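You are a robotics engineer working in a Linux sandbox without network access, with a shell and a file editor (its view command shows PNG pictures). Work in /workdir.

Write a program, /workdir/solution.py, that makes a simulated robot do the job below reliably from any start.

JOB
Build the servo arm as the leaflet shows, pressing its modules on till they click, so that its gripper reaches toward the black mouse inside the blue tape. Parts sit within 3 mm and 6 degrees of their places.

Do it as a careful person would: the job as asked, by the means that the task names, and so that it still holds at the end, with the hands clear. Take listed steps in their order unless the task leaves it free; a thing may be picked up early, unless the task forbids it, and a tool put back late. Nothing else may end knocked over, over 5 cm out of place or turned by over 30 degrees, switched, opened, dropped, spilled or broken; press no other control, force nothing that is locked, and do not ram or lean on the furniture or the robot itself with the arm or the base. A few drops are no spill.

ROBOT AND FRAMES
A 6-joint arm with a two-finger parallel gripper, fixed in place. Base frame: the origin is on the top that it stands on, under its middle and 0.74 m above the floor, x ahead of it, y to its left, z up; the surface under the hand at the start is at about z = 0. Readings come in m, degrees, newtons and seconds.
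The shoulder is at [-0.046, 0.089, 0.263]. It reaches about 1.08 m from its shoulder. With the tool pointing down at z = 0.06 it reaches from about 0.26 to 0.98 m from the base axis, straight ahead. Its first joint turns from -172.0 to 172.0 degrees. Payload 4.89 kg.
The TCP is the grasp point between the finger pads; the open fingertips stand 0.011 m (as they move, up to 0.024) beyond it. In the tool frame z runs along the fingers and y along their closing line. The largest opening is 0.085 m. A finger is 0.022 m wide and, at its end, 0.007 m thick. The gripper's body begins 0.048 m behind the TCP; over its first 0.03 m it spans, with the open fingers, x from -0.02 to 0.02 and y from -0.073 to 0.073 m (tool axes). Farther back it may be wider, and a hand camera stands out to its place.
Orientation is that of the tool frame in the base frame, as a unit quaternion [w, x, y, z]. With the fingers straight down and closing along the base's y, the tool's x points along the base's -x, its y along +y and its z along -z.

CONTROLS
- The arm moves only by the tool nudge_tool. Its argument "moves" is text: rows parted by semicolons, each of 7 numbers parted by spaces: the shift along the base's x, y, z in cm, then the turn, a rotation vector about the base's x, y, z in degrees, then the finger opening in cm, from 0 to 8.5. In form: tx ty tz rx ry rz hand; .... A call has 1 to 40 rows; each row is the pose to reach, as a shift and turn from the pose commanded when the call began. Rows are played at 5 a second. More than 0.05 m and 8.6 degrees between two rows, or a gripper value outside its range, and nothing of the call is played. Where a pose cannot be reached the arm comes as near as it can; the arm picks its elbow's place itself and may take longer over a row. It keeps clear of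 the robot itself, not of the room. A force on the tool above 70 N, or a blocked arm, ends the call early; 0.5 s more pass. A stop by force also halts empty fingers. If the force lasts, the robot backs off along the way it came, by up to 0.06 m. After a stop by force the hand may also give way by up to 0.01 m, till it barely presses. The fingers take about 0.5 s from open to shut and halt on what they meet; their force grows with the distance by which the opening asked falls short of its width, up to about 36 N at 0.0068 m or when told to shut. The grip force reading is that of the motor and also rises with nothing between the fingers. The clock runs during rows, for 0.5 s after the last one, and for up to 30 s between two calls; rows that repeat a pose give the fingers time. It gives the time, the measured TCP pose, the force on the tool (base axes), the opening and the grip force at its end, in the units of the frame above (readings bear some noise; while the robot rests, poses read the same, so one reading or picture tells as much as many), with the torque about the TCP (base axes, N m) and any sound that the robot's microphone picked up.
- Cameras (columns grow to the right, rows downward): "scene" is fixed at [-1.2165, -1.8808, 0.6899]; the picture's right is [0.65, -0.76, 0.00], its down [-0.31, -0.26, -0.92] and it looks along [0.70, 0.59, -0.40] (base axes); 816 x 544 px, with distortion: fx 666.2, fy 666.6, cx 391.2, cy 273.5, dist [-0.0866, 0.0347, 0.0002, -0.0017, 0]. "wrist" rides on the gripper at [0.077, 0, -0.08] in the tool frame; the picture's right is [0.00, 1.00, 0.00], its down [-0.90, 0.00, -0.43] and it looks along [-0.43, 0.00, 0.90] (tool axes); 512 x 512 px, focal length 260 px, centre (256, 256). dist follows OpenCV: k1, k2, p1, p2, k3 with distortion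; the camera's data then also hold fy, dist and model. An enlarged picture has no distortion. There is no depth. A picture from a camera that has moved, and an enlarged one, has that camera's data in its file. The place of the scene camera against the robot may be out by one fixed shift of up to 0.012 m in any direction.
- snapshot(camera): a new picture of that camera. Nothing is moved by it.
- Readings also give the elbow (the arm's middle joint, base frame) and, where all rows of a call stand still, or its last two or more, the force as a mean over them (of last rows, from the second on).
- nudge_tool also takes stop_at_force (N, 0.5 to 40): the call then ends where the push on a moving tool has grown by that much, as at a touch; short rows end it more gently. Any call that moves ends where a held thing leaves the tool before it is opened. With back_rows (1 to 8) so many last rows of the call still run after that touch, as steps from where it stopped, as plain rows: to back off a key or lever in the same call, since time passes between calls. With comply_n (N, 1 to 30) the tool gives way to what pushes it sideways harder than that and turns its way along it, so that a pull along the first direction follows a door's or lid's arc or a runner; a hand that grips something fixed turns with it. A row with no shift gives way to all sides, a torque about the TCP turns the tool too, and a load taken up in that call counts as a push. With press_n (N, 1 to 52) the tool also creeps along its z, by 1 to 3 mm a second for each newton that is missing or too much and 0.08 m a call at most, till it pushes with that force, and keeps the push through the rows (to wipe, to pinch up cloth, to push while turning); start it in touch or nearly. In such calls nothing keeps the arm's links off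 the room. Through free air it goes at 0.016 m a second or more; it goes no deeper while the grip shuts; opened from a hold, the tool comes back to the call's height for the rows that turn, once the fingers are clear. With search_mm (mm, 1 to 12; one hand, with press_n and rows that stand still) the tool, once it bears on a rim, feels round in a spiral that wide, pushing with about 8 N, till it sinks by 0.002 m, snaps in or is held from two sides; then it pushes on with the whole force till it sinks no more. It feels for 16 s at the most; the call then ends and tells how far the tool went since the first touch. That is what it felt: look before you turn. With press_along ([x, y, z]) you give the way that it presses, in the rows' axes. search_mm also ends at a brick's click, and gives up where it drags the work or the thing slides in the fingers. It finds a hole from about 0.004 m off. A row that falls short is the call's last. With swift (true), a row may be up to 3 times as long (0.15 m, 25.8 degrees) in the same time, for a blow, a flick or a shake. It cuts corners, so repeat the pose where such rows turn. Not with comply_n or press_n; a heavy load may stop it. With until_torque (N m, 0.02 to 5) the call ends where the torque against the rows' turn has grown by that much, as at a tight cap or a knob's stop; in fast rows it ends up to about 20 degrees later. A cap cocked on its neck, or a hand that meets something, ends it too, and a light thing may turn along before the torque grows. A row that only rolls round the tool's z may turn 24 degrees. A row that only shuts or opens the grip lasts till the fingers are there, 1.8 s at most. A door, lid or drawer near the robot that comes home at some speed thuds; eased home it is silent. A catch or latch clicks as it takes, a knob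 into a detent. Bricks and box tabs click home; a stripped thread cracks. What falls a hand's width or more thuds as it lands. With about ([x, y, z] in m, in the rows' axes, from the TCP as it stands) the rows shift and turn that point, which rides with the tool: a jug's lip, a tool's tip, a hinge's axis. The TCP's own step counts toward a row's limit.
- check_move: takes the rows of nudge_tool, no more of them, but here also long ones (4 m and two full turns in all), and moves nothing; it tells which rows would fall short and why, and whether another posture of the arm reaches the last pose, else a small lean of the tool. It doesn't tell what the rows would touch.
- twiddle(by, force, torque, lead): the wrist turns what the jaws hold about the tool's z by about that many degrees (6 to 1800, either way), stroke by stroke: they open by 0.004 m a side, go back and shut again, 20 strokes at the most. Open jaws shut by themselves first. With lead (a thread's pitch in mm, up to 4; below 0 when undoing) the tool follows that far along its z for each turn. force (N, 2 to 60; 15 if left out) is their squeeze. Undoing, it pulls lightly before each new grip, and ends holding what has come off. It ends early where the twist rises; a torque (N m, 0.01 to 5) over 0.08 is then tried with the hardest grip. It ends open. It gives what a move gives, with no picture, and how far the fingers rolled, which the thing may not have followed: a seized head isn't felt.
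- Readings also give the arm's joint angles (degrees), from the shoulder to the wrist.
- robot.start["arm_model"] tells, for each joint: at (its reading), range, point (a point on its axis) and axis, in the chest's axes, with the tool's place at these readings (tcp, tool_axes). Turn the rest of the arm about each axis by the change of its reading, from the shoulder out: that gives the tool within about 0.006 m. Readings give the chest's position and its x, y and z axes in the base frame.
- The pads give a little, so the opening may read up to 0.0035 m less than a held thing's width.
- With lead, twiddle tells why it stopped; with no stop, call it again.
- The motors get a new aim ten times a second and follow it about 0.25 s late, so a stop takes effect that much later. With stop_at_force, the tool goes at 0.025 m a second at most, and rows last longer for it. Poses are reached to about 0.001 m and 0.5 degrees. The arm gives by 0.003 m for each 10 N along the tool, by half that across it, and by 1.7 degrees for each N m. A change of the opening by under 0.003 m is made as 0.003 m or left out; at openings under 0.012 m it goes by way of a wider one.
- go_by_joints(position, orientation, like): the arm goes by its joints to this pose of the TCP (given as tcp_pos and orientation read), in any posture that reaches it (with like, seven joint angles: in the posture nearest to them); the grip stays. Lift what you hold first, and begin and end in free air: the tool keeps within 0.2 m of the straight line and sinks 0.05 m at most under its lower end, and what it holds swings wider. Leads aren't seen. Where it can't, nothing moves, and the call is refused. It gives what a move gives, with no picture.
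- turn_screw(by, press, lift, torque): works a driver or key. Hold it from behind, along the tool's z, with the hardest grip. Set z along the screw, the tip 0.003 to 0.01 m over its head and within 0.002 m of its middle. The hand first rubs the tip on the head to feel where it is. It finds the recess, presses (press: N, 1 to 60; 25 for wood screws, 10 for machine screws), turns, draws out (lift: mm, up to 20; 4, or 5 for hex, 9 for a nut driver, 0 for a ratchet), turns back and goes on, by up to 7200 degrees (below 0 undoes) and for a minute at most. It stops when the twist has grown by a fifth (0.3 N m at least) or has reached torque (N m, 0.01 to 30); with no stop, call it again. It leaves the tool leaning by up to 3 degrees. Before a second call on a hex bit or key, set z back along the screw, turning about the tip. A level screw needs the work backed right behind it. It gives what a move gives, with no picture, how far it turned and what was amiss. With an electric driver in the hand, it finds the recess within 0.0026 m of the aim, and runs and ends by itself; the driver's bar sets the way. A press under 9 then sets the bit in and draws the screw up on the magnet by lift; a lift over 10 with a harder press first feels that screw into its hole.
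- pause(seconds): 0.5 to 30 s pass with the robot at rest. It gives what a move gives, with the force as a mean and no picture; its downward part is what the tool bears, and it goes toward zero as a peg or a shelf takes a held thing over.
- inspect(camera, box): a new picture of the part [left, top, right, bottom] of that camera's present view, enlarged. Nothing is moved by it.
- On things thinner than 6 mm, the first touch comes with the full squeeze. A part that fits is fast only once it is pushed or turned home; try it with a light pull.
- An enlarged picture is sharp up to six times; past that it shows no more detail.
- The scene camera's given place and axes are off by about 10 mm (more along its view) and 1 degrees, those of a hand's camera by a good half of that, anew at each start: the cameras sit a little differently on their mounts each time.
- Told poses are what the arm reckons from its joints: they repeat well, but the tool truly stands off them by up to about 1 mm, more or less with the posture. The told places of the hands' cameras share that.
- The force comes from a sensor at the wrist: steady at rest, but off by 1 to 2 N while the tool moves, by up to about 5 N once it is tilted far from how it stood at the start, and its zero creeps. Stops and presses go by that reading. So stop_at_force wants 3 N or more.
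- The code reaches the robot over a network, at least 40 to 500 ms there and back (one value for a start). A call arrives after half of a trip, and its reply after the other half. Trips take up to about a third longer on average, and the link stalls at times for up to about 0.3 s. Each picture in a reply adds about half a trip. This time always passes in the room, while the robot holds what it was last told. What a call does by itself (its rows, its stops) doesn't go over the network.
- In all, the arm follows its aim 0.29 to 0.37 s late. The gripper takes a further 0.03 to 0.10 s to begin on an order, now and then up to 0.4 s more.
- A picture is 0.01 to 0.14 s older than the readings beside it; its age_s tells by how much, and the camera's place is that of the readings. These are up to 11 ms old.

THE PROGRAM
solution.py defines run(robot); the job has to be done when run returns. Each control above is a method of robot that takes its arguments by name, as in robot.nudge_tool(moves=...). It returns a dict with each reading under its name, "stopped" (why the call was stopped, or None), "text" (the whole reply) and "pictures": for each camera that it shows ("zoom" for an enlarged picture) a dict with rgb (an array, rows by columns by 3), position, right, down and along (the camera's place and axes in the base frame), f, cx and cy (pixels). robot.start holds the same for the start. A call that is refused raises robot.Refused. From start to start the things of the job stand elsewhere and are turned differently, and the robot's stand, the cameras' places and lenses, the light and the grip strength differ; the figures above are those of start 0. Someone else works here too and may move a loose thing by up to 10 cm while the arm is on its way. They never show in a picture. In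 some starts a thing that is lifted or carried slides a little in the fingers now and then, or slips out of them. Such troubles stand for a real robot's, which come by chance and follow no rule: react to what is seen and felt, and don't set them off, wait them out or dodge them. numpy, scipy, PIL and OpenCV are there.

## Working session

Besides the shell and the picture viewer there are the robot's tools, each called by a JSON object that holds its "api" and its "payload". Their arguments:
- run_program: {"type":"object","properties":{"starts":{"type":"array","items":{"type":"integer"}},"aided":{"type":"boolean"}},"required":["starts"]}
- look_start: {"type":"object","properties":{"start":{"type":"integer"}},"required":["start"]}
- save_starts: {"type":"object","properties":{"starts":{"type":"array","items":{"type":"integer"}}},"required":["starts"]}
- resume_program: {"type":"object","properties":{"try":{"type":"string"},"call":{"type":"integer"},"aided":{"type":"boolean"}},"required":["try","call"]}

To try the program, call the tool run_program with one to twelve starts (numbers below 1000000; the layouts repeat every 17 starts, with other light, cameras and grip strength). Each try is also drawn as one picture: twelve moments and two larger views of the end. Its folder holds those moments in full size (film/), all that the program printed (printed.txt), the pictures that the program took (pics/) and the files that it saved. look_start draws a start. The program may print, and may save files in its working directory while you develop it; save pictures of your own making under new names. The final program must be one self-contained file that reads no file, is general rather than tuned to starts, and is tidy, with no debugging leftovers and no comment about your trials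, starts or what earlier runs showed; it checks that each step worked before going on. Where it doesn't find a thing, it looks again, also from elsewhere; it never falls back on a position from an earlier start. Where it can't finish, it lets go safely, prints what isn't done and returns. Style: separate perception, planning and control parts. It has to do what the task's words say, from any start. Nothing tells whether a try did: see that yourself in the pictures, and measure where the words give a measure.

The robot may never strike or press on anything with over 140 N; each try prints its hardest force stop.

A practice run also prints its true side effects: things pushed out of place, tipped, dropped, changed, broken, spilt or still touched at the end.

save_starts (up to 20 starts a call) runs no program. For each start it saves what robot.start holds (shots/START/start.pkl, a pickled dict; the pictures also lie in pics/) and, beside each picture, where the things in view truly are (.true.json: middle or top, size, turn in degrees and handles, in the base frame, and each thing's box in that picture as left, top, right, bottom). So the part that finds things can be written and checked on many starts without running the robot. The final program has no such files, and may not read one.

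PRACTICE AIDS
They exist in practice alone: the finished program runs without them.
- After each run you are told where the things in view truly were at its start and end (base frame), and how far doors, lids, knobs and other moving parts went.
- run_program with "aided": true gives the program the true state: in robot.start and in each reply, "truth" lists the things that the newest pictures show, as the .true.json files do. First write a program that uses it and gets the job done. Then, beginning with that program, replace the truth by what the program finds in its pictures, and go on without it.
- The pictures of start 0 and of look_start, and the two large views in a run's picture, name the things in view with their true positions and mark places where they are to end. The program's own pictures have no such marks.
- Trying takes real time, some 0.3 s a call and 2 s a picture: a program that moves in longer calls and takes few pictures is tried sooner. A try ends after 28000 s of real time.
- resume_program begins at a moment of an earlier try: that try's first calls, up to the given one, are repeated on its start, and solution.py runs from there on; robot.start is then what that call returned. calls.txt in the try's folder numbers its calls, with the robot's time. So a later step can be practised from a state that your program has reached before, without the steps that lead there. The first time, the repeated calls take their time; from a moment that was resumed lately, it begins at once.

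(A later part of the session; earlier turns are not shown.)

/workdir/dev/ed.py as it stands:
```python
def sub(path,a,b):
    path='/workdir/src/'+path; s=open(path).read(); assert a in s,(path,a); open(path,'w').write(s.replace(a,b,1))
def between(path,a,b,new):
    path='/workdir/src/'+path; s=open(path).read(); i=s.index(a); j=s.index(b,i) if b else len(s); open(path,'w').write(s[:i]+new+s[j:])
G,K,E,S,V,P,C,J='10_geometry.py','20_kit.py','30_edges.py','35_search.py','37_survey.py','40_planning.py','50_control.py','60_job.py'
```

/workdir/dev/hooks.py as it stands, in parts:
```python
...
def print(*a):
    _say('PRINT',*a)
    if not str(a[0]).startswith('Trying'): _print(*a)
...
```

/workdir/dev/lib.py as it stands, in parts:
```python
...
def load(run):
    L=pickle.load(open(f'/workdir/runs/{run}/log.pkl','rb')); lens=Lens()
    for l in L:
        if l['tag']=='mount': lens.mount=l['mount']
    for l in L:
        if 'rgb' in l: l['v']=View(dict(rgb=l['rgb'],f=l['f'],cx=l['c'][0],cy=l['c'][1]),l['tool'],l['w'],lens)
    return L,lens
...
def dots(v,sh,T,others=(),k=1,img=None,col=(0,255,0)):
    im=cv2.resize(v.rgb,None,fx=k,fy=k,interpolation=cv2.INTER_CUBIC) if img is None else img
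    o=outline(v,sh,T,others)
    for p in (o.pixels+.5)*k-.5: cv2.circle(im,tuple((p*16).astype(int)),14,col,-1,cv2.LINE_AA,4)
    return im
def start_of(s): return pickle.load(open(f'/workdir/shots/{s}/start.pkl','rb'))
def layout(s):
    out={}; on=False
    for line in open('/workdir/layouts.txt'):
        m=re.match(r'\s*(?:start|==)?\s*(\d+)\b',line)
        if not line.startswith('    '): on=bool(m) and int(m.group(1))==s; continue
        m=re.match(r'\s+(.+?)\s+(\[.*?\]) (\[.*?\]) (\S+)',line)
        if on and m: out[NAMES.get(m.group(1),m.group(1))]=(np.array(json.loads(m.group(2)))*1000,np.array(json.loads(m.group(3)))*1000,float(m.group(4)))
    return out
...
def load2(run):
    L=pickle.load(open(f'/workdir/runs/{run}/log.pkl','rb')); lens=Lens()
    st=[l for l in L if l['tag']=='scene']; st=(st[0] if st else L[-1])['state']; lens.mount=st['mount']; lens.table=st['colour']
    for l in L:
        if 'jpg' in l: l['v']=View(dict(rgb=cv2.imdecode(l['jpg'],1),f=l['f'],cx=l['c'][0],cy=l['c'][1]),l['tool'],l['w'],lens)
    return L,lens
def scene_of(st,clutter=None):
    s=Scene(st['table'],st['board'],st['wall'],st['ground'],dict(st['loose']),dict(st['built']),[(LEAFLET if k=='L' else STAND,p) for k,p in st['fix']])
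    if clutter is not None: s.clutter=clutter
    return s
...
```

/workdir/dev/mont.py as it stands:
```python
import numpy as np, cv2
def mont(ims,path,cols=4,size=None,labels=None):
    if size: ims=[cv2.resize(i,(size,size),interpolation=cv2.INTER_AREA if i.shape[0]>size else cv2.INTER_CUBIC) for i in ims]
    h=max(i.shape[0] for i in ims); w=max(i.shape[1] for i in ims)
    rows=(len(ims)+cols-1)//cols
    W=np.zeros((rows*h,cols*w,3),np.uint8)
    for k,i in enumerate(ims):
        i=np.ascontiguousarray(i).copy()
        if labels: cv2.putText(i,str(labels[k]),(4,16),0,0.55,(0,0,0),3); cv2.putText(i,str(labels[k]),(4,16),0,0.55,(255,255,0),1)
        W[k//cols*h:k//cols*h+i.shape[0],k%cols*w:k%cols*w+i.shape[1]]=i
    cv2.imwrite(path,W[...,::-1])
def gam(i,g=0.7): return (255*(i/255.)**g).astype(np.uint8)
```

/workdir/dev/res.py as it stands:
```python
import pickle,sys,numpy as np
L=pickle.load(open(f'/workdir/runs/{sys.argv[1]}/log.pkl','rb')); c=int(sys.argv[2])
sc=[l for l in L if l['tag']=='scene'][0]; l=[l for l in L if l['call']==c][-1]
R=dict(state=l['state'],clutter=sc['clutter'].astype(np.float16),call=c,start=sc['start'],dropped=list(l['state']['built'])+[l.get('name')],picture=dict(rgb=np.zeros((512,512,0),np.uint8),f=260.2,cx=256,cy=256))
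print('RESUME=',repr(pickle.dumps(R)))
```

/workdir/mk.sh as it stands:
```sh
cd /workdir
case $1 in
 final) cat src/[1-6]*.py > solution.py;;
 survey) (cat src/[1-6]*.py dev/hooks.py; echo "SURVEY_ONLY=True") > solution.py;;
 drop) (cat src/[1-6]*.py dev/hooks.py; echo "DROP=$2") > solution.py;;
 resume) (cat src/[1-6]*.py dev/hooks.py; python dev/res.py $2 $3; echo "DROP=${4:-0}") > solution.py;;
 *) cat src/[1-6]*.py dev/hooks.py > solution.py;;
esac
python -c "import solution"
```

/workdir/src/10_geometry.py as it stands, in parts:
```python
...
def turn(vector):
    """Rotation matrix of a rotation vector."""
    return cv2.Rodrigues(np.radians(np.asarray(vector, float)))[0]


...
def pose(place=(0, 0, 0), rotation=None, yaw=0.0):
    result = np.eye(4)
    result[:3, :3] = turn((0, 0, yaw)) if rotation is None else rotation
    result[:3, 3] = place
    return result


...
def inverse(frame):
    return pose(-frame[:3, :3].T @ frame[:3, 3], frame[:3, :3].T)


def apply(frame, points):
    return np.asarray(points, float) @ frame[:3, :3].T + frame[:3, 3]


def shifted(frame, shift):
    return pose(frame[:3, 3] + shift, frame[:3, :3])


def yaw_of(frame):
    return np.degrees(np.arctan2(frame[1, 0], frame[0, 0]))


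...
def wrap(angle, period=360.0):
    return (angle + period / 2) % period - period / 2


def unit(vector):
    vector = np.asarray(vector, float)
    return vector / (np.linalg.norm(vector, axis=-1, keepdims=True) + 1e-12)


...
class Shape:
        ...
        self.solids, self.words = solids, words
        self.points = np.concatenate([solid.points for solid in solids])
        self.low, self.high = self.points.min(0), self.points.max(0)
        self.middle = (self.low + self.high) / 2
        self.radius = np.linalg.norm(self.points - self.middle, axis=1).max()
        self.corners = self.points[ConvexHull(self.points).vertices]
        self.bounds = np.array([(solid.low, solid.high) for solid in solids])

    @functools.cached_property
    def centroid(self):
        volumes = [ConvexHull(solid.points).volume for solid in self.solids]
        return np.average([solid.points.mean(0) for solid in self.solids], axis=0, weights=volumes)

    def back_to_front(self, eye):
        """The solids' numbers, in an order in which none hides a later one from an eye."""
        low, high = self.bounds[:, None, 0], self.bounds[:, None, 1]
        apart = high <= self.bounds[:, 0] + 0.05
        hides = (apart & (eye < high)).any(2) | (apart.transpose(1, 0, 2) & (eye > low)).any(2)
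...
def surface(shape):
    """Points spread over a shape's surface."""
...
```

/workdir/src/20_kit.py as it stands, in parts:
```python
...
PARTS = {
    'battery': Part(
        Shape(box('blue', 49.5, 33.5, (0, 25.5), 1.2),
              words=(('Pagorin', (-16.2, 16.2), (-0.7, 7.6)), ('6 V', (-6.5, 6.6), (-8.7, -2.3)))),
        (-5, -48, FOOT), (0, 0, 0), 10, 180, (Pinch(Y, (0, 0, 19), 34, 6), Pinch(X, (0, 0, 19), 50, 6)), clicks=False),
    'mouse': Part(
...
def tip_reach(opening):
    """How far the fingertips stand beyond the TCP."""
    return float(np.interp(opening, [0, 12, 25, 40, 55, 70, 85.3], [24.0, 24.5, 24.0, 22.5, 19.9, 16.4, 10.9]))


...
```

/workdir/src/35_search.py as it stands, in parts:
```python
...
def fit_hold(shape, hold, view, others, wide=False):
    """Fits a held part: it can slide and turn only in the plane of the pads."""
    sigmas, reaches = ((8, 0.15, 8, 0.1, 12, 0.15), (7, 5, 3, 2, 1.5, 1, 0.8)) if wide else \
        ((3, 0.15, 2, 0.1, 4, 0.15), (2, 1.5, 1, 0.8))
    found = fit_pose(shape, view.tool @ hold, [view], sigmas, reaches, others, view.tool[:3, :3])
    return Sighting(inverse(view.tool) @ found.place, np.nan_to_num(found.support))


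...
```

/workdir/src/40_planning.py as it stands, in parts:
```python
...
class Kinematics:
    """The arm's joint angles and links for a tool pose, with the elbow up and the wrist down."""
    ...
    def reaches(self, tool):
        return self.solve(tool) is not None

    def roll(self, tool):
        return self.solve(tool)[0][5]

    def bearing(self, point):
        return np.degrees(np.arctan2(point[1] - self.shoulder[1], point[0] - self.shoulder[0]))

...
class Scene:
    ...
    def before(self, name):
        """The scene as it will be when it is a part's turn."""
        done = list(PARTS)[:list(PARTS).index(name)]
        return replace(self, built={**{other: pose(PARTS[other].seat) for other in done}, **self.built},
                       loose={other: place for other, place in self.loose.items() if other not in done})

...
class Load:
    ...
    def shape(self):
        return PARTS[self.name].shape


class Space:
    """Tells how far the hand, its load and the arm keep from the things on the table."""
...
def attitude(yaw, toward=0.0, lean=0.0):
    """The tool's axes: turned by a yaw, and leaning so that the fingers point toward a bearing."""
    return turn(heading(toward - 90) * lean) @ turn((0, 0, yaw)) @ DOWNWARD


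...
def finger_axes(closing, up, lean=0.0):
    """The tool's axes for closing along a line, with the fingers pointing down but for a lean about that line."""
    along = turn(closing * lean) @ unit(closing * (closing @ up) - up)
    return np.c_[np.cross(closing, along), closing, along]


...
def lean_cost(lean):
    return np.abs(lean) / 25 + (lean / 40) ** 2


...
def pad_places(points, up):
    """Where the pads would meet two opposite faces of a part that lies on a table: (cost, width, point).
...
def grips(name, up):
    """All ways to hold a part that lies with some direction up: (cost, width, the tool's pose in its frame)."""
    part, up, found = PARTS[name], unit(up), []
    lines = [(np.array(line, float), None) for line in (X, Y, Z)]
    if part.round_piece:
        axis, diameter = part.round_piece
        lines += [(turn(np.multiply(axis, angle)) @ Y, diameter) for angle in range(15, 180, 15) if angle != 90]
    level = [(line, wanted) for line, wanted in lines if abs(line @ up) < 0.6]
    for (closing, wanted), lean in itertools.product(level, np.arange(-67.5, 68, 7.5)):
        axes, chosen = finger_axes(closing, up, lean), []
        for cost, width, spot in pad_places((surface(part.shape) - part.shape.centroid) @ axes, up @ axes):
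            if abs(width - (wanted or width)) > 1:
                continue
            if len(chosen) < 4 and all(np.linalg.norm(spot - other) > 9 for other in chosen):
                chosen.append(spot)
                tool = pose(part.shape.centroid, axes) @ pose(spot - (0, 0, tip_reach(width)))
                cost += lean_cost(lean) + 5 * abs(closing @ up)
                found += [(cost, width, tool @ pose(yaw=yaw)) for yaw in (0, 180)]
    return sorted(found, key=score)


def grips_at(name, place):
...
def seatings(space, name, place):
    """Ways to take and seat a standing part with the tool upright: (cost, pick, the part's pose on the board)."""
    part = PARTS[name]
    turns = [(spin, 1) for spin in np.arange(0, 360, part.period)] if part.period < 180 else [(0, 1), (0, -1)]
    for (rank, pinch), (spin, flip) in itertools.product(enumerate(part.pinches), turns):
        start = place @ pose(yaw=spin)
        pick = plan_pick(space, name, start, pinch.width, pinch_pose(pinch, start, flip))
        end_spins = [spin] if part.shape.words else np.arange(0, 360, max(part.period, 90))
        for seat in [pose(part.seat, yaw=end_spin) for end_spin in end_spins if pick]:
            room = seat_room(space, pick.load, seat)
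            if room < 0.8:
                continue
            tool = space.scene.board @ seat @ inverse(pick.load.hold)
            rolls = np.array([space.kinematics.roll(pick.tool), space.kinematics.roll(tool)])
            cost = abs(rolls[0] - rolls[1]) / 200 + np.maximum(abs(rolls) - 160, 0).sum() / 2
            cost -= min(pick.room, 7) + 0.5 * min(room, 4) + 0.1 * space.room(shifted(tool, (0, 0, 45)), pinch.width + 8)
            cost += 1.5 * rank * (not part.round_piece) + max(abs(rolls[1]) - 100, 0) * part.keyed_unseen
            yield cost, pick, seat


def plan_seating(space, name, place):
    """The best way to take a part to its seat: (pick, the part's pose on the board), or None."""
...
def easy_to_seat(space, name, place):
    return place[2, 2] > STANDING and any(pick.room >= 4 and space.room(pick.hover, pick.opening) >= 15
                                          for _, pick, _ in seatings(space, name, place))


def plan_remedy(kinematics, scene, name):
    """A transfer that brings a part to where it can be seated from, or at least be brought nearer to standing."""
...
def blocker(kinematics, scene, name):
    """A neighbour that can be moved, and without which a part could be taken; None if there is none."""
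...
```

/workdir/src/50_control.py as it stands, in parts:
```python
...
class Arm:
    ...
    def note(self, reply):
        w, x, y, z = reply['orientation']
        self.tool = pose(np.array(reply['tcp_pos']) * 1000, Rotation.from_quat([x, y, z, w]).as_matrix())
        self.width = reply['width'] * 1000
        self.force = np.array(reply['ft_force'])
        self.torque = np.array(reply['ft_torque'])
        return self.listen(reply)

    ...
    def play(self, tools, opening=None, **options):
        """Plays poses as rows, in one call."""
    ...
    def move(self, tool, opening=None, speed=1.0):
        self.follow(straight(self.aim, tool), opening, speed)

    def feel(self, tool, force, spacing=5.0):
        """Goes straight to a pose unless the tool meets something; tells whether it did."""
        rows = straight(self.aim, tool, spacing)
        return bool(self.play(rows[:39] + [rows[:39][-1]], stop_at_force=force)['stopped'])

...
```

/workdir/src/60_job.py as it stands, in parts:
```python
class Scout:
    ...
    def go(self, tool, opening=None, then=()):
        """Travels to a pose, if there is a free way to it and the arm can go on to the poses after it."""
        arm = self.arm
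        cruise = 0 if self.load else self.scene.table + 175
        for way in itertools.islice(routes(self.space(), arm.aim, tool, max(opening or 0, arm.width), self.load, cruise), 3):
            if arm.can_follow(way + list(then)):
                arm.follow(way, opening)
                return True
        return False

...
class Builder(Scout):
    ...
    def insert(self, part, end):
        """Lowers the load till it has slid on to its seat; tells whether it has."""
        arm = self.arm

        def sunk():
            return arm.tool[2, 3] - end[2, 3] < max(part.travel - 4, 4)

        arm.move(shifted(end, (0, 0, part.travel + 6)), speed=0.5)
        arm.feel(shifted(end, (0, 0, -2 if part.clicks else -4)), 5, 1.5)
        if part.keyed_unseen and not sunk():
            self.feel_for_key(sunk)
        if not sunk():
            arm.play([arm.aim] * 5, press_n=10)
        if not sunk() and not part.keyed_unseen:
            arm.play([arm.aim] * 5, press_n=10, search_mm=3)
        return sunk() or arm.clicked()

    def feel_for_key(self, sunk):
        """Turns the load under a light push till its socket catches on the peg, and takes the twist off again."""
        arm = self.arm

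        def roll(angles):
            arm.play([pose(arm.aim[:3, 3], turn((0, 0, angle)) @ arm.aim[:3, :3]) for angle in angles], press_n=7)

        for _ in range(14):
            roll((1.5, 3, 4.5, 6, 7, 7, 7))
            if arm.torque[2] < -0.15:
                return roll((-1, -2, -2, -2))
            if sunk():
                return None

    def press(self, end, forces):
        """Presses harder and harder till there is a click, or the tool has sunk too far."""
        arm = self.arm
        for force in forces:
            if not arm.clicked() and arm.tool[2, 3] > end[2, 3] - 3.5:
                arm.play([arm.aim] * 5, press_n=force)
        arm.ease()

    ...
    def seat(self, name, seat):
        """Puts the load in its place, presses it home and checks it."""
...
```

```bash
cd /workdir && cat runs/021_start3/log.txt | cut -c1-260 | head -26; echo; sed -n 18,38p runs/021_start2/log.txt | cut -c1-260; echo; grep -n -E "PRINT|remedy|blocker|SLIP|seek|study|review" runs/021_start[01]/log.txt | cut -c1-260; tail -n 3 runs/021_start3/calls.txt; grep -n "15[3-9]" runs/021_start3/calls.txt | head -12 | cut -c1-300
```

```text
[22 37s]    calibrate [0.95 0.99 0.86 0.96 0.93 0.92] [655.24 270.17   0.21] [-0.05 -0.02 -0.23] mount [ 75.65   0.97 -77.67] (0.4s)
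[82 117s]    recognise 118 spots, missing [] (72.6s)
[82 117s] surveyed 5829
[82 117s] advance battery
[85 153s]    examine battery 1.23 [ 0.22 -0.4  -0.28] [0.   0.   0.07] (0.1s)
[93 165s]    fit_mate [0.96] [ 0.22 -0.14  0.18] [-0.    0.   -0.02] (0.0s)
[95 171s]       {'stop_at_force': 5} h -0.3 [0.01 0.04] F [ 0.3 -0.6  0.9] Tz 0.01 w 34.0 ['stopped in row 15: touch']
[98 174s]    examine battery 1.22 [-0.3  -0.1   0.11] [-0.    0.   -0.14] (0.1s)
[98 174s] advance mouse
[101 182s]    examine mouse 0.92 [-0.13  0.22  0.44] [-0.    0.    0.03] (0.2s)
[109 197s]    slide_in_hand [ 0.27 -0.03 -0.24] [ 0.02 -1.84 -0.  ] (0.0s)
[109 197s]    fit_mate [1.] [-0.26 -0.68  0.29] [ 0.    0.01 -0.01] (0.0s)
[111 202s]       {'stop_at_force': 5} h 1.6 [ 0.28 -0.06] F [ 0.  -0.4 -0.3] Tz 0.0 w 50.8 ['stopped in row 7: touch']
[114 205s]    examine mouse 0.91 [-0.04 -0.72  0.44] [-0.   -0.   -0.34] (0.3s)
[114 205s] advance stop button
[117 211s]    TRUTH moved stop button [0.47, 0.054, 0.013] -> [0.456, -0.037, 0.013] -5.0 0
[117 211s]    examine stop button 0.06 [1.14 1.73 0.  ] [0. 0. 0.] (0.1s)
[117 211s] find_again stop button
[126 221s]    seek stop button 0.88 [455. -37.  13.] tilt 0 up [-0.  0.  1.]; 0.38 [607. 217.  29.] tilt 90 up [ 0.29 -0.96  0.  ] TRUE [456. -37.  13.] tilt 0 (1.2s)
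[129 228s]    examine stop button 0.98 [ 0.61 -0.23  0.03] [ 0. -0.  0.] (0.1s)
[137 240s]    slide_in_hand [0.25 0.   2.43] [ 0.   -0.09 -0.  ] (0.0s)
[137 240s]    fit_mate [1.] [ 0.26 -0.18  0.22] [-0.  0.  0.] (0.0s)
[139 244s]       {'stop_at_force': 5} h 10.4 [ 0.18 -0.1 ] F [-0.3 -0.7  1.3] Tz 0.0 w 30.0 ['stopped in row 7: touch']
[140 246s]       {'press_n': 7} h 10.2 [ 0.08 -0.1 ] F [-3.4 -2.1  6.6] Tz -0.02 w 30.0 []
[141 248s]       {'press_n': 7} h 10.3 [-0.02 -0.2 ] F [-3.3 -2.2  6.7] Tz -0.01 w 30.0 []
[142 251s]       {'press_n': 7} h 10.4 [-0.02 -0.1 ] F [-3.  -2.5  6.3] Tz -0.02 w 30.0 []

[119 184s]    examine stop button 0.97 [ 0.44  0.05 -0.  ] [ 0. -0.  0.] (0.2s)
[122 190s]       width 0.0 30
[123 192s] PRINT Trying again: the fingers did not close on the stop button.
[123 192s] recover
[125 195s] find_again stop button
[128 202s]    TRUTH moved stop button [0.554, -0.119, 0.013] -> [0.572, -0.027, 0.013] -90.0 0
[134 207s]    seek stop button 0.85 [572. -28.  14.] tilt 0 up [0. 0. 1.]; 0.39 [ 566. -347.   30.] tilt 90 up [ 0.29 -0.96  0.  ] TRUE [572. -27.  13.] tilt 0 (1.8s)
[134 207s] advance stop button
[137 214s]    examine stop button 0.97 [-0.06 -0.07  0.05] [-0. -0. -0.] (0.2s)
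[145 225s]    fit_mate [1.] [ 0.35 -0.22  0.27] [0.   0.   0.03] (0.0s)
[147 229s]       {'stop_at_force': 5} h 9.6 [ 0.28 -0.19] F [ 0.3 -0.1  0.1] Tz -0.01 w 29.7 ['stopped in row 6: touch']
[148 231s]       {'press_n': 7} h 9.6 [ 0.48 -0.29] F [-0.3  0.6  5.9] Tz -0.02 w 29.7 []
[149 233s]       {'press_n': 7} h 9.6 [ 0.48 -0.29] F [-1.3  0.5  8.4] Tz 0.01 w 29.7 []
[150 235s]       {'press_n': 7} h 9.6 [ 0.48 -0.29] F [1.8 0.7 4.9] Tz -0.03 w 29.7 []
[151 237s]       {'press_n': 7} h 9.2 [0.48 0.41] F [-1.3  1.3  8.6] Tz 0.02 w 29.7 []
[152 239s]       {'press_n': 7} h 8.5 [0.08 0.11] F [-1.1  1.   9.1] Tz 0.01 w 29.7 []
[153 241s]       {'press_n': 7} h 7.8 [0.08 0.41] F [0.2 0.3 6.3] Tz 0.0 w 29.7 []
[154 243s]       {'press_n': 7} h 2.8 [-0.02  0.51] F [-0.4  1.3  8.1] Tz -0.33 w 30.0 []
[155 245s]       {'press_n': 7} h 0.8 [0.28 0.41] F [-0.7  0.3  6.1] Tz 0.0 w 30.0 []
[156 246s]       {'press_n': 12} h -0.3 [0.38 0.51] F [-2.3  2.4 11.7] Tz -0.01 w 30.0 ['heard: snap']
[159 251s] advance controller

runs/021_start0/log.txt:11:[108 200s] SLIP mouse [576.2 221.4  74.5]
runs/021_start0/log.txt:12:[108 200s] PRINT Trying again: the part slipped out of the fingers.
runs/021_start0/log.txt:16:[119 215s]    seek mouse 0.86 [576. 233.  30.] tilt 0 up [ 0. -0.  1.] TRUE [576. 233.  30.] tilt 0 (2.1s)
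runs/021_start0/log.txt:17:[131 231s]    study mouse 0.82 [576. 233.  31.] tilt 0 up [0. 0. 1.] 4 views TRUE [576. 233.  30.] tilt 0 (6.2s)
runs/021_start0/log.txt:18:[131 231s] review
runs/021_start0/log.txt:47:[215 386s]    plan_remedy turntable w 56 lean 22/23 tip 0 room 9.0 from [1055.   96.   11.] tilt 0 up [-0.  0.  1.] to [794. -71.  12.] tilt 0 up [0. 0. 1.] (0.7s)
runs/021_start0/log.txt:67:[281 512s]    plan_remedy counterweight w 28 lean 0/0 tip 0 room 9.0 from [867. 215.   8.] tilt 0 up [-0. -0.  1.] to [875. 149.   9.] tilt 0 up [0. 0. 1.] (0.6s)
runs/021_start0/log.txt:121:[457 814s] review
runs/021_start0/log.txt:125:[471 841s] PRINT The servo arm is built.
runs/021_start1/log.txt:50:[204 329s]    plan_remedy shoulder servo w 45 lean 7/8 tip 0 room 8.7 from [835. 282.  24.] tilt 0 up [-0.  0.  1.] to [846. 319.  24.] tilt 0 up [0. 0. 1.] (0.7s)
runs/021_start1/log.txt:63:[243 393s]    plan_remedy elbow servo w 42 lean 15/15 tip 0 room 9.0 from [1001.  217.   24.] tilt 0 up [0. 0. 1.] to [846. 319.  24.] tilt 0 up [0. 0. 1.] (0.6s)
runs/021_start1/log.txt:115:[422 696s] review
runs/021_start1/log.txt:119:[436 720s] PRINT The servo arm is built.
167 338.2 s nudge_tool
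168 344.9 s nudge_tool
169 351.5 s nudge_tool
84:84 153.2 s nudge_tool
85:85 153.4 s inspect
86:86 155.3 s nudge_tool
87:87 157.8 s nudge_tool
88:88 159.6 s nudge_tool
89:89 159.8 s inspect
153:153 275.4 s nudge_tool
154:154 277.3 s nudge_tool
155:155 279.7 s nudge_tool
156:156 281.2 s nudge_tool
157:157 282.6 s nudge_tool
158:158 284.2 s nudge_tool
```

```bash
cd /workdir && cat > dev/t19.py <<'E'
exec(open('/workdir/dev/lib.py').read())
L,lens=load2('021_start3')
sc=[l for l in L if l['tag']=='scene'][0]
print(sc['start']['arm_model']['range'])
ims=[]
for l in L:
    if 'v' in l and l['name']=='stop button' and l['tag'] in('grip','bring'):
        o=l['truth']['stop button']; print(l['tag'],l['call'],o['centre'],o['yaw'],o.get('tilt'),l['v'].tool[:3,3],l['state']['load'] and l['state']['load'][2][:3,3])
        im=l['v'].rgb.copy()
        if l['state']['load']: im=dots(l['v'],PARTS['stop button'].shape,l['v'].tool@l['state']['load'][2])
        ims.append(cv2.resize(im,(600,600)))
cv2.imwrite('pics/b.png',np.hstack(ims)[...,::-1])
print(sc['state']['board'], sc['truth']['arm base board'])
L,lens=load2('021_start2'); sc=[l for l in L if l['tag']=='scene'][0]
k=Kinematics(sc['start']); print(k.shoulder,k.offset,k.upper,k.fore,k.wrist,k.hand)
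for lean in range(0,70,10):
    r=[r for r in range(800,1400,2) if k.reaches(pose(k.shoulder*(1,1,0)+(r,0,15),attitude(0,0,lean)))]
    print(lean,max(r))
P=sc['state']['loose']['forearm']; print(np.linalg.norm((apply(P,[(-71,0,0),(0,0,0),(69,0,0)])-k.shoulder)[:,:2],axis=1))
E
python dev/t19.py
```

```text
[[-170.0, 170.0], [-95.0, 112.0], [0.0, 0.0], [2.0, 164.0], [-66.0, 273.0], [-170.0, 170.0], [-175.0, 175.0]]
grip 133 [0.456, -0.037, 0.013] -5.0 0 [455.92 -37.32  26.46] None
bring 137 [0.57, 0.222, 0.072] 23.0 0 [570.19 222.55  88.68] [ 0.1   0.   26.32]
[[  1.     0.     0.   655.24]
 [ -0.     1.     0.   270.17]
 [  0.     0.     1.     0.21]
 [  0.     0.     0.     1.  ]] {'name': 'arm base board', 'centre': [0.655, 0.27, 0.019], 'size': [0.28, 0.17, 0.038], 'yaw': 0.0, 'tilt': 0, 'foot_top_z': [0.0, 0.038]}
[ 59.9   0.1 263.1] 133.96986 424.99802735475475 392.05579893742026 100.02118000000003 242.04787999999996
0 924
10 964
20 998
30 1026
40 1046
50 1056
60 1056
[1005.89 1032.75 1062.76]
```

View /workdir/pics/b.png

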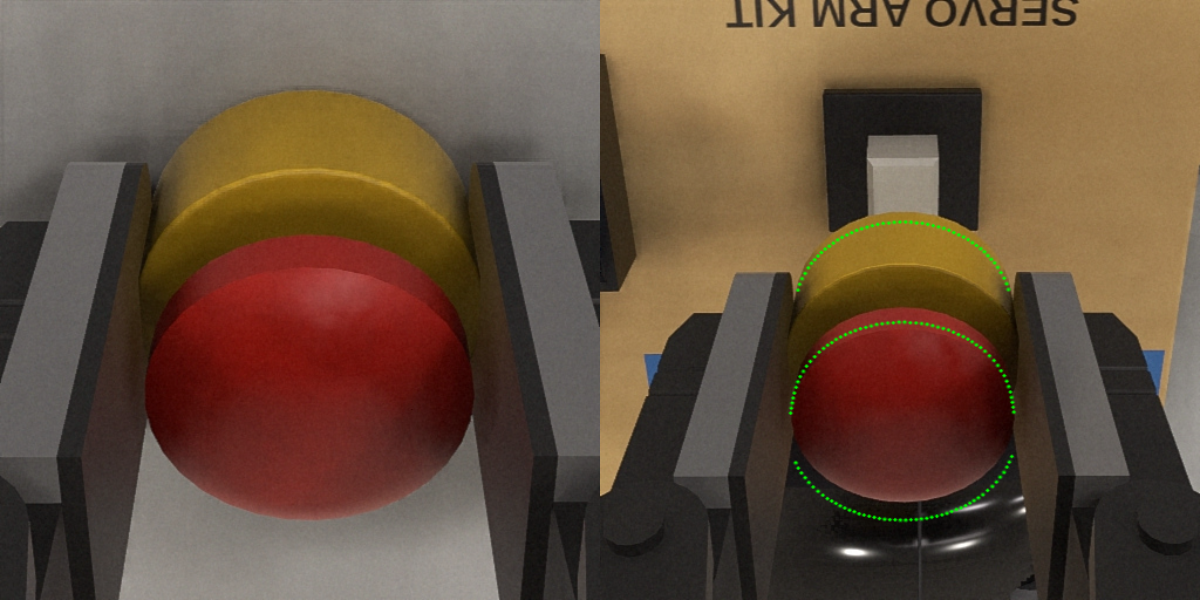

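```bash
cd /workdir && for s in 0 1; do awk '/advance stop button/,/advance controller/' runs/021_start$s/log.txt | cut -c1-150; done; grep -h "press_n" runs/021_start[012]/log.txt | grep -v "'press_n': 7" | cut -c1-130 | head -70
```

```text
[153 272s] advance stop button
[156 277s]    examine stop button 0.96 [-0.18  0.08  0.  ] [-0. -0. -0.] (0.1s)
[164 289s]    fit_mate [1.] [ 0.14 -0.11  0.21] [-0.    0.   -0.02] (0.0s)
[166 294s]       {'stop_at_force': 5} h 10.0 [-0.01  0.22] F [ 0.9  0.1 -0.4] Tz 0.02 w 29.7 ['stopped in row 7: touch']
[167 296s]       {'press_n': 7} h 9.4 [0.29 0.12] F [-1.2 -0.4  7.4] Tz 0.03 w 29.7 []
[168 298s]       {'press_n': 7} h 8.9 [0.39 0.32] F [-3.3  1.8  8. ] Tz 0.06 w 29.7 []
[169 300s]       {'press_n': 7} h 3.0 [-0.01  0.12] F [ 1.7  1.7 -1.4] Tz 0.02 w 29.7 []
[170 302s]       {'press_n': 12} h -0.1 [-0.11  0.22] F [-4.7  2.8 10.4] Tz 0.02 w 29.7 ['heard: snap']
[173 307s] advance controller
[110 178s] advance stop button
[113 183s]    examine stop button 0.96 [-0.08 -0.69 -0.04] [-0.  0. -0.] (0.1s)
[121 194s]    fit_mate [1.] [ 0.35 -0.95  0.16] [-0.    0.    0.05] (0.0s)
[123 198s]       {'stop_at_force': 5} h 10.1 [-0.21 -0.27] F [ 0.3 -0.3  1. ] Tz 0.01 w 29.9 ['stopped in row 6: touch']
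[124 200s]       {'press_n': 7} h 10.1 [ 0.19 -0.07] F [0.2 2.  5.3] Tz -0.01 w 29.9 []
[125 202s]       {'press_n': 7} h 9.9 [0.59 0.03] F [0.7 1.4 5.1] Tz -0.01 w 29.9 []
[126 205s]       {'press_n': 7} h 9.4 [0.09 0.13] F [-1.3 -0.1  6.1] Tz 0.0 w 29.9 []
[127 207s]       {'press_n': 7} h 9.1 [0.09 0.13] F [-1.9  0.2  9. ] Tz 0.01 w 29.9 []
[128 209s]       {'press_n': 7} h 8.2 [0.19 0.03] F [-1.  -0.2  6. ] Tz 0.01 w 29.9 []
[129 211s]       {'press_n': 7} h 4.0 [ 0.09 -0.07] F [0.1 0.4 0.5] Tz 0.0 w 29.9 []
[130 213s]       {'press_n': 12} h -0.2 [-0.01  0.03] F [-3.5 -0.3 11.3] Tz 0.04 w 29.9 ['heard: snap']
[133 218s] advance controller
[170 302s]       {'press_n': 12} h -0.1 [-0.11  0.22] F [-4.7  2.8 10.4] Tz 0.02 w 29.7 ['heard: snap']
[187 332s]       {'press_n': 12} h 1.1 [ 0.22 -0.09] F [-3.4 -0.4 11.2] Tz -0.01 w 60.0 []
[188 334s]       {'press_n': 18} h 0.9 [ 0.32 -0.09] F [-6.2 -0.8 17.4] Tz -0.01 w 60.0 []
[189 335s]       {'press_n': 22} h -0.1 [-0.08 -0.09] F [-7.9 -0.3 22.5] Tz 0.01 w 60.0 ['heard: snap']
[211 379s]       {'press_n': 12} h 1.2 [ 0.2  -0.02] F [-3.1 -0.8 11.1] Tz 0.02 w 20.1 []
[212 381s]       {'press_n': 18} h 0.0 [-0.1  -0.02] F [-6.6 -1.2 18.2] Tz 0.04 w 20.1 ['heard: snap']
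[245 445s]       {'press_n': 12} h 0.8 [ 0.1  -0.06] F [-4.  -1.  11.2] Tz 0.06 w 56.1 []
[246 447s]       {'press_n': 18} h 0.7 [0.1  0.04] F [-6.  -1.5 17.6] Tz 0.06 w 56.1 []
[247 449s]       {'press_n': 22} h 0.5 [0.2  0.04] F [-7.5 -1.8 21.8] Tz 0.07 w 56.1 []
[248 451s]       {'press_n': 26} h -2.5 [0.1  0.74] F [-7.2  0.  23.1] Tz -0.04 w 56.1 ['heard: snap']
[271 496s]       {'press_n': 12} h 0.6 [0.18 0.09] F [0.3 0.  9.4] Tz 0.01 w 42.0 []
[272 498s]       {'press_n': 18} h -0.3 [0.58 0.09] F [-4.1 -0.6 15.8] Tz -0.01 w 42.0 ['heard: snap']
[310 563s]       {'press_n': 12} h 0.8 [0.54 0.1 ] F [-3.4 -0.2 12.4] Tz 0.06 w 32.1 []
[311 565s]       {'press_n': 18} h -0.3 [0.24 0.1 ] F [-4.2  0.2 16.2] Tz 0.07 w 32.1 ['heard: snap']
[334 604s]       {'press_n': 12} h 0.8 [1.   0.02] F [-2.5  0.1 11.6] Tz 0.01 w 42.0 []
[335 606s]       {'press_n': 18} h 0.7 [1.1  0.12] F [-3.4  0.3 17.9] Tz 0.0 w 42.0 []
[336 608s]       {'press_n': 22} h -0.3 [ 0.8  -0.18] F [-3.2  1.1 19.9] Tz 0.0 w 42.0 ['heard: snap']
[359 646s]       {'press_n': 12} h 1.0 [0.64 0.09] F [-1.   0.6 11.5] Tz 0.03 w 27.9 []
[360 647s]       {'press_n': 18} h 0.7 [ 0.54 -0.01] F [-1.4  0.3 18.7] Tz 0.02 w 27.9 []
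[361 649s]       {'press_n': 22} h 0.1 [ 0.34 -0.11] F [-1.8  1.  21.7] Tz 0.03 w 27.9 ['heard: snap']
[384 687s]       {'press_n': 12} h 0.6 [1.12 0.31] F [-1.2  0.  10.8] Tz 0.02 w 27.9 []
[385 688s]       {'press_n': 18} h -0.5 [1.22 0.31] F [-3.6 -0.7 17.3] Tz 0.02 w 27.9 ['heard: snap']
[408 727s]       {'press_n': 12} h 0.0 [-0.93  0.17] F [-4.5  0.1 11.7] Tz 0.02 w 27.9 []
[409 729s]       {'press_n': 18} h -0.6 [-1.13 -0.43] F [-6.2  0.3 17.7] Tz 0.02 w 27.9 []
[410 731s]       {'press_n': 22} h -1.4 [-1.43 -0.13] F [-8.7  0.6 22.7] Tz 0.03 w 27.9 ['heard: snap']
[433 772s]       {'press_n': 12} h -0.5 [-0.52  0.05] F [-4.1  0.9 10.7] Tz 0.05 w 22.8 []
[434 774s]       {'press_n': 18} h -2.6 [-1.32  0.25] F [-6.3  0.8 15.7] Tz 0.06 w 22.8 ['heard: snap']
[452 805s]       {'press_n': 12} h 0.6 [-0.23  0.32] F [-2.2 -0.3 12.2] Tz 0.0 w 24.0 []
[453 807s]       {'press_n': 18} h -0.7 [-0.43  0.22] F [-6.   0.6 17.5] Tz 0.04 w 24.0 ['heard: snap']
[130 213s]       {'press_n': 12} h -0.2 [-0.01  0.03] F [-3.5 -0.3 11.3] Tz 0.04 w 29.9 ['heard: snap']
[147 240s]       {'press_n': 12} h 1.3 [ 0.06 -0.12] F [-3.6 -0.4 11.8] Tz 0.05 w 60.0 []
[148 242s]       {'press_n': 18} h 0.4 [-0.14 -0.02] F [-5.1 -0.4 15.4] Tz 0.05 w 60.0 ['heard: snap']
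[170 275s]       {'press_n': 10} h 1.3 [-0.06  0.22] F [-0.3 -0.1  0.5] Tz 0.01 w 20.0 []
[171 277s]       {'press_n': 12} h 1.0 [0.24 0.32] F [-3.2 -0.8 11.5] Tz 0.03 w 20.0 []
[172 279s]       {'press_n': 18} h 0.9 [0.34 0.42] F [-5.7 -1.2 18.2] Tz 0.05 w 20.0 []
[173 281s]       {'press_n': 22} h -0.3 [-0.36  0.32] F [-6.8 -1.8 21.1] Tz 0.06 w 20.0 ['heard: snap']
[192 311s]       {'press_n': 12} h 0.3 [ 0.41 -0.37] F [-3.8 -0.5 11.7] Tz -0.01 w 56.0 []
[193 313s]       {'press_n': 18} h 0.2 [ 0.41 -0.37] F [-5.6 -0.9 16.4] Tz -0.02 w 56.0 []
[194 315s]       {'press_n': 22} h 0.0 [ 0.41 -0.27] F [-8.  -1.6 22.6] Tz -0.02 w 56.0 []
[195 316s]       {'press_n': 26} h -1.9 [ 0.01 -0.27] F [-8.5 -2.5 24.2] Tz 0.08 w 56.0 ['heard: snap']
[233 378s]       {'press_n': 12} h 1.2 [0.23 0.28] F [-3.4 -0.5 11.2] Tz 0.05 w 42.0 []
[234 379s]       {'press_n': 18} h 1.0 [0.33 0.38] F [-5.9 -1.3 17.7] Tz 0.07 w 42.0 []
[235 381s]       {'press_n': 22} h 0.1 [-0.07  0.18] F [-7.2 -1.4 21.9] Tz 0.06 w 42.0 ['heard: snap']
[272 442s]       {'press_n': 12} h 0.7 [ 0.81 -0.41] F [-2.2 -0.3 11.6] Tz 0.0 w 31.9 []
[273 444s]       {'press_n': 18} h -0.5 [ 0.81 -0.21] F [-3.8 -0.3 15.9] Tz 0.01 w 31.9 ['heard: snap']
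[295 483s]       {'press_n': 12} h 1.1 [ 0.95 -0.17] F [-1.8 -0.7 11.2] Tz 0.04 w 42.0 []
[296 485s]       {'press_n': 18} h 1.2 [1.25 0.03] F [-3.7 -1.2 17. ] Tz 0.06 w 42.0 []
[297 487s]       {'press_n': 22} h 0.3 [1.15 0.13] F [-4.6 -0.6 21.3] Tz 0.03 w 42.0 ['heard: snap']
[320 522s]       {'press_n': 12} h 1.3 [0.8  0.21] F [-2.  -0.3 11.3] Tz 0.0 w 28.1 []
[321 524s]       {'press_n': 18} h 1.2 [ 0.8  -0.19] F [-1.9  0.2 17. ] Tz -0.01 w 28.1 []
[322 525s]       {'press_n': 22} h 0.7 [ 1.   -0.29] F [-3.1 -0.2 21.1] Tz -0.02 w 28.1 []
[323 527s]       {'press_n': 26} h -0.1 [0.9  0.01] F [-4.1 -0.5 25.1] Tz -0.01 w 28.1 ['heard: snap']
[346 568s]       {'press_n': 12} h 0.7 [1.25 0.22] F [ 1.3  0.  12.2] Tz 0.01 w 28.1 []
[347 570s]       {'press_n': 18} h -0.6 [1.45 0.52] F [ 1.5 -0.2 16.2] Tz 0.02 w 28.1 ['heard: snap']
[370 608s]       {'press_n': 12} h -0.5 [-0.09  0.32] F [-2.6 -0.3 10.4] Tz 0.01 w 28.1 []
[371 610s]       {'press_n': 18} h -1.0 [0.11 0.12] F [-6.5 -0.4 17.2] Tz 0.01 w 28.1 []
[372 612s]       {'press_n': 22} h -2.0 [-0.19 -0.08] F [-7.7 -0.5 22.1] Tz 0.0 w 28.1 ['heard: snap']
[394 644s]       {'press_n': 10} h -0.4 [-0.63  0.06] F [-5.1  0.6 10.3] Tz 0.04 w 22.9 []
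[395 646s]       {'press_n': 12} h -0.5 [-0.63 -0.04] F [-5.3  0.9 11. ] Tz 0.04 w 22.9 []
[396 648s]       {'press_n': 18} h -2.3 [-1.03  0.56] F [-9.2 -1.  17.6] Tz 0.0 w 22.9 ['heard: snap']
[413 682s]       {'press_n': 12} h -0.9 [0.8  0.28] F [-1.9  0.  12.3] Tz 0.01 w 24.1 []
[414 684s]       {'press_n': 18} h -2.5 [0.3  0.58] F [-4.1 -0.2 17.4] Tz -0.03 w 24.1 ['heard: snap']
[96 152s]       {'press_n': 10} h 0.8 [-0.15 -0.51] F [-3.   2.1 11.2] Tz -0.04 w 50.1 []
[156 246s]       {'press_n': 12} h -0.3 [0.38 0.51] F [-2.3  2.4 11.7] Tz -0.01 w 30.0 ['heard: snap']
[173 277s]       {'press_n': 12} h 1.3 [ 0.47 -0.17] F [-1.6  2.1 11.7] Tz -0.02 w 59.9 []
[174 278s]       {'press_n': 18} h 1.1 [ 0.47 -0.17] F [-3.9  3.6 16.2] Tz -0.02 w 59.9 []
[175 280s]       {'press_n': 22} h 0.3 [ 0.27 -0.07] F [-5.   4.8 20.9] Tz 0.0 w 59.9 ['heard: snap']
[212 334s]       {'press_n': 10} h 9.2 [-0.2   0.27] F [ 0.2 -0.5 -0.3] Tz 0.02 w 19.9 []
[213 336s]       {'press_n': 12} h 0.8 [ 0.   -0.03] F [-3.1  2.  11.9] Tz -0.01 w 19.9 []
[214 338s]       {'press_n': 18} h 0.7 [ 0.   -0.03] F [-5.   3.8 18.4] Tz -0.01 w 19.9 []
```

```bash
cd /workdir && cat > dev/t20.py <<'E'
exec(open('/workdir/dev/lib.py').read())
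import collections
R=collections.defaultdict(list); B=collections.defaultdict(list)
for s in range(17):
    st=start_of(s); k=Kinematics(st); lay=layout(s)
    b=lay.get('arm base board')
    far=sorted([(round(np.linalg.norm((lay[n][0]-k.shoulder)[:2])),n) for n in lay if n in PARTS])
    print(s,k.shoulder.round(),None if b is None else ((b[0]-k.shoulder)[:2].round(),b[2]),len(far),far[0],far[-3:])
    for n in lay:
        if n in PARTS and b is not None: B[n].append(apply(inverse(pose(b[0],yaw=b[2])),lay[n][0])[:2])
for n in PARTS: a=np.array(B[n]); print(n,len(a),a.min(0).round(),a.max(0).round())
print([k for k in st if k!='pictures'])
E
python dev/t20.py
```

```text
Traceback (most recent call last):
  File "/workdir/dev/t20.py", line 8, in <module>
    print(s,k.shoulder.round(),None if b is None else ((b[0]-k.shoulder)[:2].round(),b[2]),len(far),far[0],far[-3:])
                                                                                                    ~~~^^^
IndexError: list index out of range
```

```bash
cd /workdir && sed -i "s/m=re.match(r'\\\\s\*(?:start|==)?\\\\s\*(\\\\d+)\\\\b',line)/m=re.match(r'== start (\\\\d+)',line)/" dev/lib.py && grep -n "== start" dev/lib.py; python dev/t20.py
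```

```text
33:        m=re.match(r'== start (\d+)',line)
0 [ 60.   0. 263.] None 14 (341, 'controller') [(867, 'shoulder servo'), (873, 'elbow servo'), (1000, 'turntable')]
1 [ 60.   0. 263.] (array([545., 220.]), 0.0) 12 (345, 'wrist servo') [(824, 'upper arm link'), (853, 'base servo'), (965, 'elbow servo')]
2 [ 60.   0. 263.] (array([ 523., -343.]), -45.0) 14 (315, 'controller') [(980, 'turntable'), (984, 'base servo'), (1033, 'forearm')]
3 [ 60.   0. 263.] None 14 (267, 'controller') [(924, 'base servo'), (935, 'turntable'), (1024, 'elbow servo')]
4 [ 60.   0. 263.] None 14 (275, 'controller') [(921, 'elbow servo'), (931, 'upper arm link'), (1053, 'forearm')]
5 [ 60.  -0. 263.] None 12 (298, 'gripper') [(893, 'base servo'), (969, 'upper arm link'), (977, 'counterweight')]
6 [ 60.  -0. 263.] None 14 (275, 'controller') [(969, 'turntable'), (977, 'elbow servo'), (1027, 'shoulder servo')]
7 [ 60.   0. 263.] None 13 (328, 'wrist servo') [(922, 'base servo'), (1002, 'counterweight'), (1042, 'elbow servo')]
8 [ 60.  -0. 263.] None 14 (260, 'wrist servo') [(796, 'base servo'), (860, 'turntable'), (1005, 'elbow servo')]
9 [ 60.  -0. 263.] (array([ 523., -343.]), -45.0) 14 (265, 'gripper') [(889, 'elbow servo'), (967, 'shoulder servo'), (978, 'upper arm link')]
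10 [ 60.  -0. 263.] (array([495., 220.]), 0.0) 14 (245, 'wrist servo') [(791, 'elbow servo'), (860, 'counterweight'), (878, 'upper arm link')]
11 [ 60.   0. 263.] None 14 (292, 'gripper') [(1027, 'turntable'), (1036, 'elbow servo'), (1045, 'shoulder servo')]
12 [ 60.   0. 263.] (array([595., 270.]), 0.0) 14 (349, 'wrist servo') [(905, 'turntable'), (920, 'shoulder servo'), (962, 'elbow servo')]
13 [ 60.   0. 263.] None 14 (200, 'controller') [(863, 'counterweight'), (899, 'upper arm link'), (934, 'forearm')]
14 [ 60.   0. 263.] None 14 (337, 'mouse') [(928, 'shoulder servo'), (932, 'base servo'), (962, 'elbow servo')]
15 [ 60.   0. 263.] (array([495., 270.]), 0.0) 14 (311, 'controller') [(875, 'upper arm link'), (890, 'elbow servo'), (950, 'turntable')]
16 [ 60.  -0. 263.] None 13 (304, 'controller') [(830, 'shoulder servo'), (891, 'upper arm link'), (894, 'elbow servo')]
battery 6 [-330. -236.] [-181.  222.]
mouse 6 [-192. -179.] [-37. 151.]
stop button 5 [-339. -236.] [-102.  283.]
controller 6 [-375. -233.] [ -7. 126.]
base servo 6 [ -51. -160.] [320. 188.]
turntable 6 [  73. -199.] [422. -22.]
shoulder servo 6 [ 109. -262.] [354.  62.]
upper arm link 6 [189. -62.] [353. 249.]
elbow servo 6 [209. -49.] [396. 132.]
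forearm 6 [25. 75.] [400. 172.]
counterweight 6 [ -21. -183.] [296. 165.]
wrist servo 6 [-393. -130.] [-217.  107.]
gripper 6 [-387. -267.] [-104.  151.]
camera 5 [-308.   80.] [-214.  182.]
['stopped', 'text', 'time_s', 'tcp_pos', 'orientation', 'ft_force', 'ft_torque', 'width', 'grip_force', 'joint angles', 'elbow', 'chest position', 'chest axes', 'arm_model']
```

```bash
cd /workdir && cp -r src dev/src_021 && cat > dev/e1.py <<'E'
exec(open('/workdir/dev/ed.py').read())
between(P,"    for (closing, wanted), lean in itertools.product(level","    return sorted(found, key=score)",'''    for (closing, wanted), lean in itertools.product(level, np.arange(-67.5, 68, 7.5)):
        axes = finger_axes(closing, up, lean)
        points = (surface(part.shape) - part.shape.centroid) @ axes
        for low, high in stretches(points[:, 1]):
            chosen = []
            for cost, width, spot in pad_places(points[(points[:, 1] > low) & (points[:, 1] < high)], up @ axes):
                fits = abs(width - (wanted or width)) < 1 and low + 12 < spot[1] - width / 2 < high - 12 - width
                if fits and len(chosen) < 4 and all(np.linalg.norm(spot - other) > 9 for other in chosen):
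                    chosen.append(spot)
                    tool = pose(part.shape.centroid, axes) @ pose(spot - (0, 0, tip_reach(width)))
                    cost += lean_cost(lean) + 5 * abs(closing @ up) + abs(spot[1]) / 10
                    found += [(cost, width, tool @ pose(yaw=yaw)) for yaw in (0, 180)]
''')
sub(P,"@functools.cache\ndef grips(",'''def stretches(values):
    """The ranges along the closing line that are tried: all of a part, or the two ends of a long one."""
    low, high = values.min() - 20, values.max() + 20
    return [(low, high)] if high - low < 150 else [(low, low + 70), (high - 70, high)]


@functools.cache
def grips(''')
between(J,"    def feel_for_key(self, sunk):","    def press(self",'''    def feel_for_key(self, sunk, unloaded):
        """Turns the load under a light push till its socket drops on to the peg, which a dip on the way points to."""
        arm = self.arm
        step, push, lowest_yet = np.copysign(7, arm.roll), 7, np.inf

        def spin(angle):
            slack = 0.1 * (arm.force - unloaded) * (1, 1, 0)
            arm.play([pose(arm.aim[:3, 3] + slack * share, turn((0, 0, angle * share)) @ arm.aim[:3, :3])
                      for share in (0.2, 0.4, 0.6, 0.8, 1, 1, 1)], press_n=push)

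        for _ in range(22):
            spin(step)
            if arm.torque[2] * np.sign(step) < -0.15:
                spin(-2 * np.sign(step))
            if sunk():
                return
            if arm.tool[2, 3] > lowest_yet + 0.4:
                step, push, lowest_yet = np.copysign(4, -step), 10, np.inf
            lowest_yet = min(lowest_yet, arm.tool[2, 3])

''')
sub(J,"""        arm.feel(shifted(end, (0, 0, -2 if part.clicks else -4)), 5, 1.5)
        if part.keyed_unseen and not sunk():
            self.feel_for_key(sunk)
""","""        unloaded = arm.force
        arm.feel(shifted(end, (0, 0, -2 if part.clicks else -4)), 5, 1.5)
        if part.keyed_unseen and not sunk():
            self.feel_for_key(sunk, unloaded)
""")
sub(J,"        if not sunk() and not part.keyed_unseen:\n","        if not sunk():\n")
sub(C,"        self.width = reply['width'] * 1000\n","        self.width = reply['width'] * 1000\n        self.roll = reply['joint angles'][-1]\n")
sub(J,"""        cruise = 0 if self.load else self.scene.table + 175
""","""        if not self.kinematics.reaches(arm.aim):
            arm.move(self.kinematics.eased(arm.aim, arm.roll), speed=0.5)
        cruise = 0 if self.load else self.scene.table + 175
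""")
sub(P,"    def roll(self, tool):",'''    def eased(self, tool, roll):
        """A pose close by that takes the joints away from their ends."""
        outward = unit((tool[:3, 3] - self.shoulder) * (1, 1, 0))
        shift = 12 * outward * np.sign(600 - (tool[:3, 3] - self.shoulder) @ outward)
        return shifted(tool, shift) @ pose(yaw=np.clip(roll, -165, 165) - roll)

    def roll(self, tool):''')
sub(P," + max(abs(rolls[1]) - 100, 0) * part.keyed_unseen"," + max(abs(rolls[1]) - 120, 0) * part.keyed_unseen")
sub(S,"((3, 0.15, 2, 0.1, 4, 0.15), (2, 1.5, 1, 0.8))","((0.4, 0.15, 3, 0.1, 4, 0.15), (2, 1.5, 1, 0.8))")
E
python dev/e1.py && cat > dev/dry.py <<'E'
exec(open('/workdir/dev/lib.py').read())
import time
def dry(k,sc,verbose=False):
    notes=[]
    def remedy(n):
        r=plan_remedy(k,sc,n)
        if r is None: return False
        notes.append(f'{n}:lean{180-np.degrees(np.arccos(r[0].tool[2,2])):.0f}/w{r[0].load.width:.0f}'); sc.loose[n]=r[1][1]; return True
    for name in PARTS:
        if name not in sc.loose: sc.built[name]=pose(PARTS[name].seat); continue
        for t in range(5):
            if PARTS[name].seat[2]+PARTS[name].shape.high[2]>130:
                for later in [o for o in sc.loose if o!=name]:
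                    sp=Space(k,sc.before(later),later)
                    if not easy_to_seat(sp,later,sc.loose[later]) and easy_to_seat(Space(k,sc,later),later,sc.loose[later]) or plan_seating(sp,later,sc.loose[later]) is None: remedy(later)
            p=plan_seating(Space(k,sc,name),name,sc.loose[name])
            if p: break
            if not remedy(name):
                o=blocker(k,sc,name)
                if o is None or o not in sc.loose or not remedy(o):
                    P=sc.loose[name]; c=apply(P,PARTS[name].shape.middle)
                    notes.append(f'FAIL {name} r{np.linalg.norm((c-k.shoulder)[:2]):.0f} relyaw {wrap(yaw_of(P)-k.bearing(c),180):.0f}'); break
        del sc.loose[name]; sc.built[name]=pose(PARTS[name].seat)
    return notes
if __name__=='__main__':
  for run in sys.argv[1:]:
    L=pickle.load(open(f'/workdir/runs/{run}/log.pkl','rb')); l=[l for l in L if l['tag']=='scene'][0]
    t=time.time(); print(run,dry(Kinematics(l['start']),scene_of(l['state'],l['clutter'])),round(time.time()-t))
E
python dev/dry.py 021_start2 018_start4 021_start3 018_start5 2>&1 | tail -20
```

```text
021_start2 ['base servo:lean15/w53', 'turntable:lean15/w56', 'shoulder servo:lean15/w42', 'forearm:lean23/w12'] 6
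018_start4 ['controller:lean7/w46', 'elbow servo:lean8/w42', 'camera:lean0/w24', 'upper arm link:lean8/w32', 'forearm:lean30/w12'] 5
021_start3 ['controller:lean7/w46', 'base servo:lean0/w20', 'turntable:lean7/w56', 'elbow servo:lean30/w41', 'counterweight:lean0/w28'] 4
018_start5 ['forearm:lean0/w12', 'counterweight:lean15/w28', 'gripper:lean0/w33', 'upper arm link:lean15/w32'] 4
```

```bash
cd /workdir && sh mk.sh && cat > sm.sh <<'E'
# summary of a run's logs
for d in /workdir/runs/$1_start*; do echo "== $d"; grep -E "PRINT|plan_remedy|blocker|SLIP|DROP|seek|study|TRUTH|push_home|search_mm|Trace|missing \['|set_aside" $d/log.txt | cut -c1-${2:-200} | head -${3:-30}; done
E
```

```text
(no output)
```

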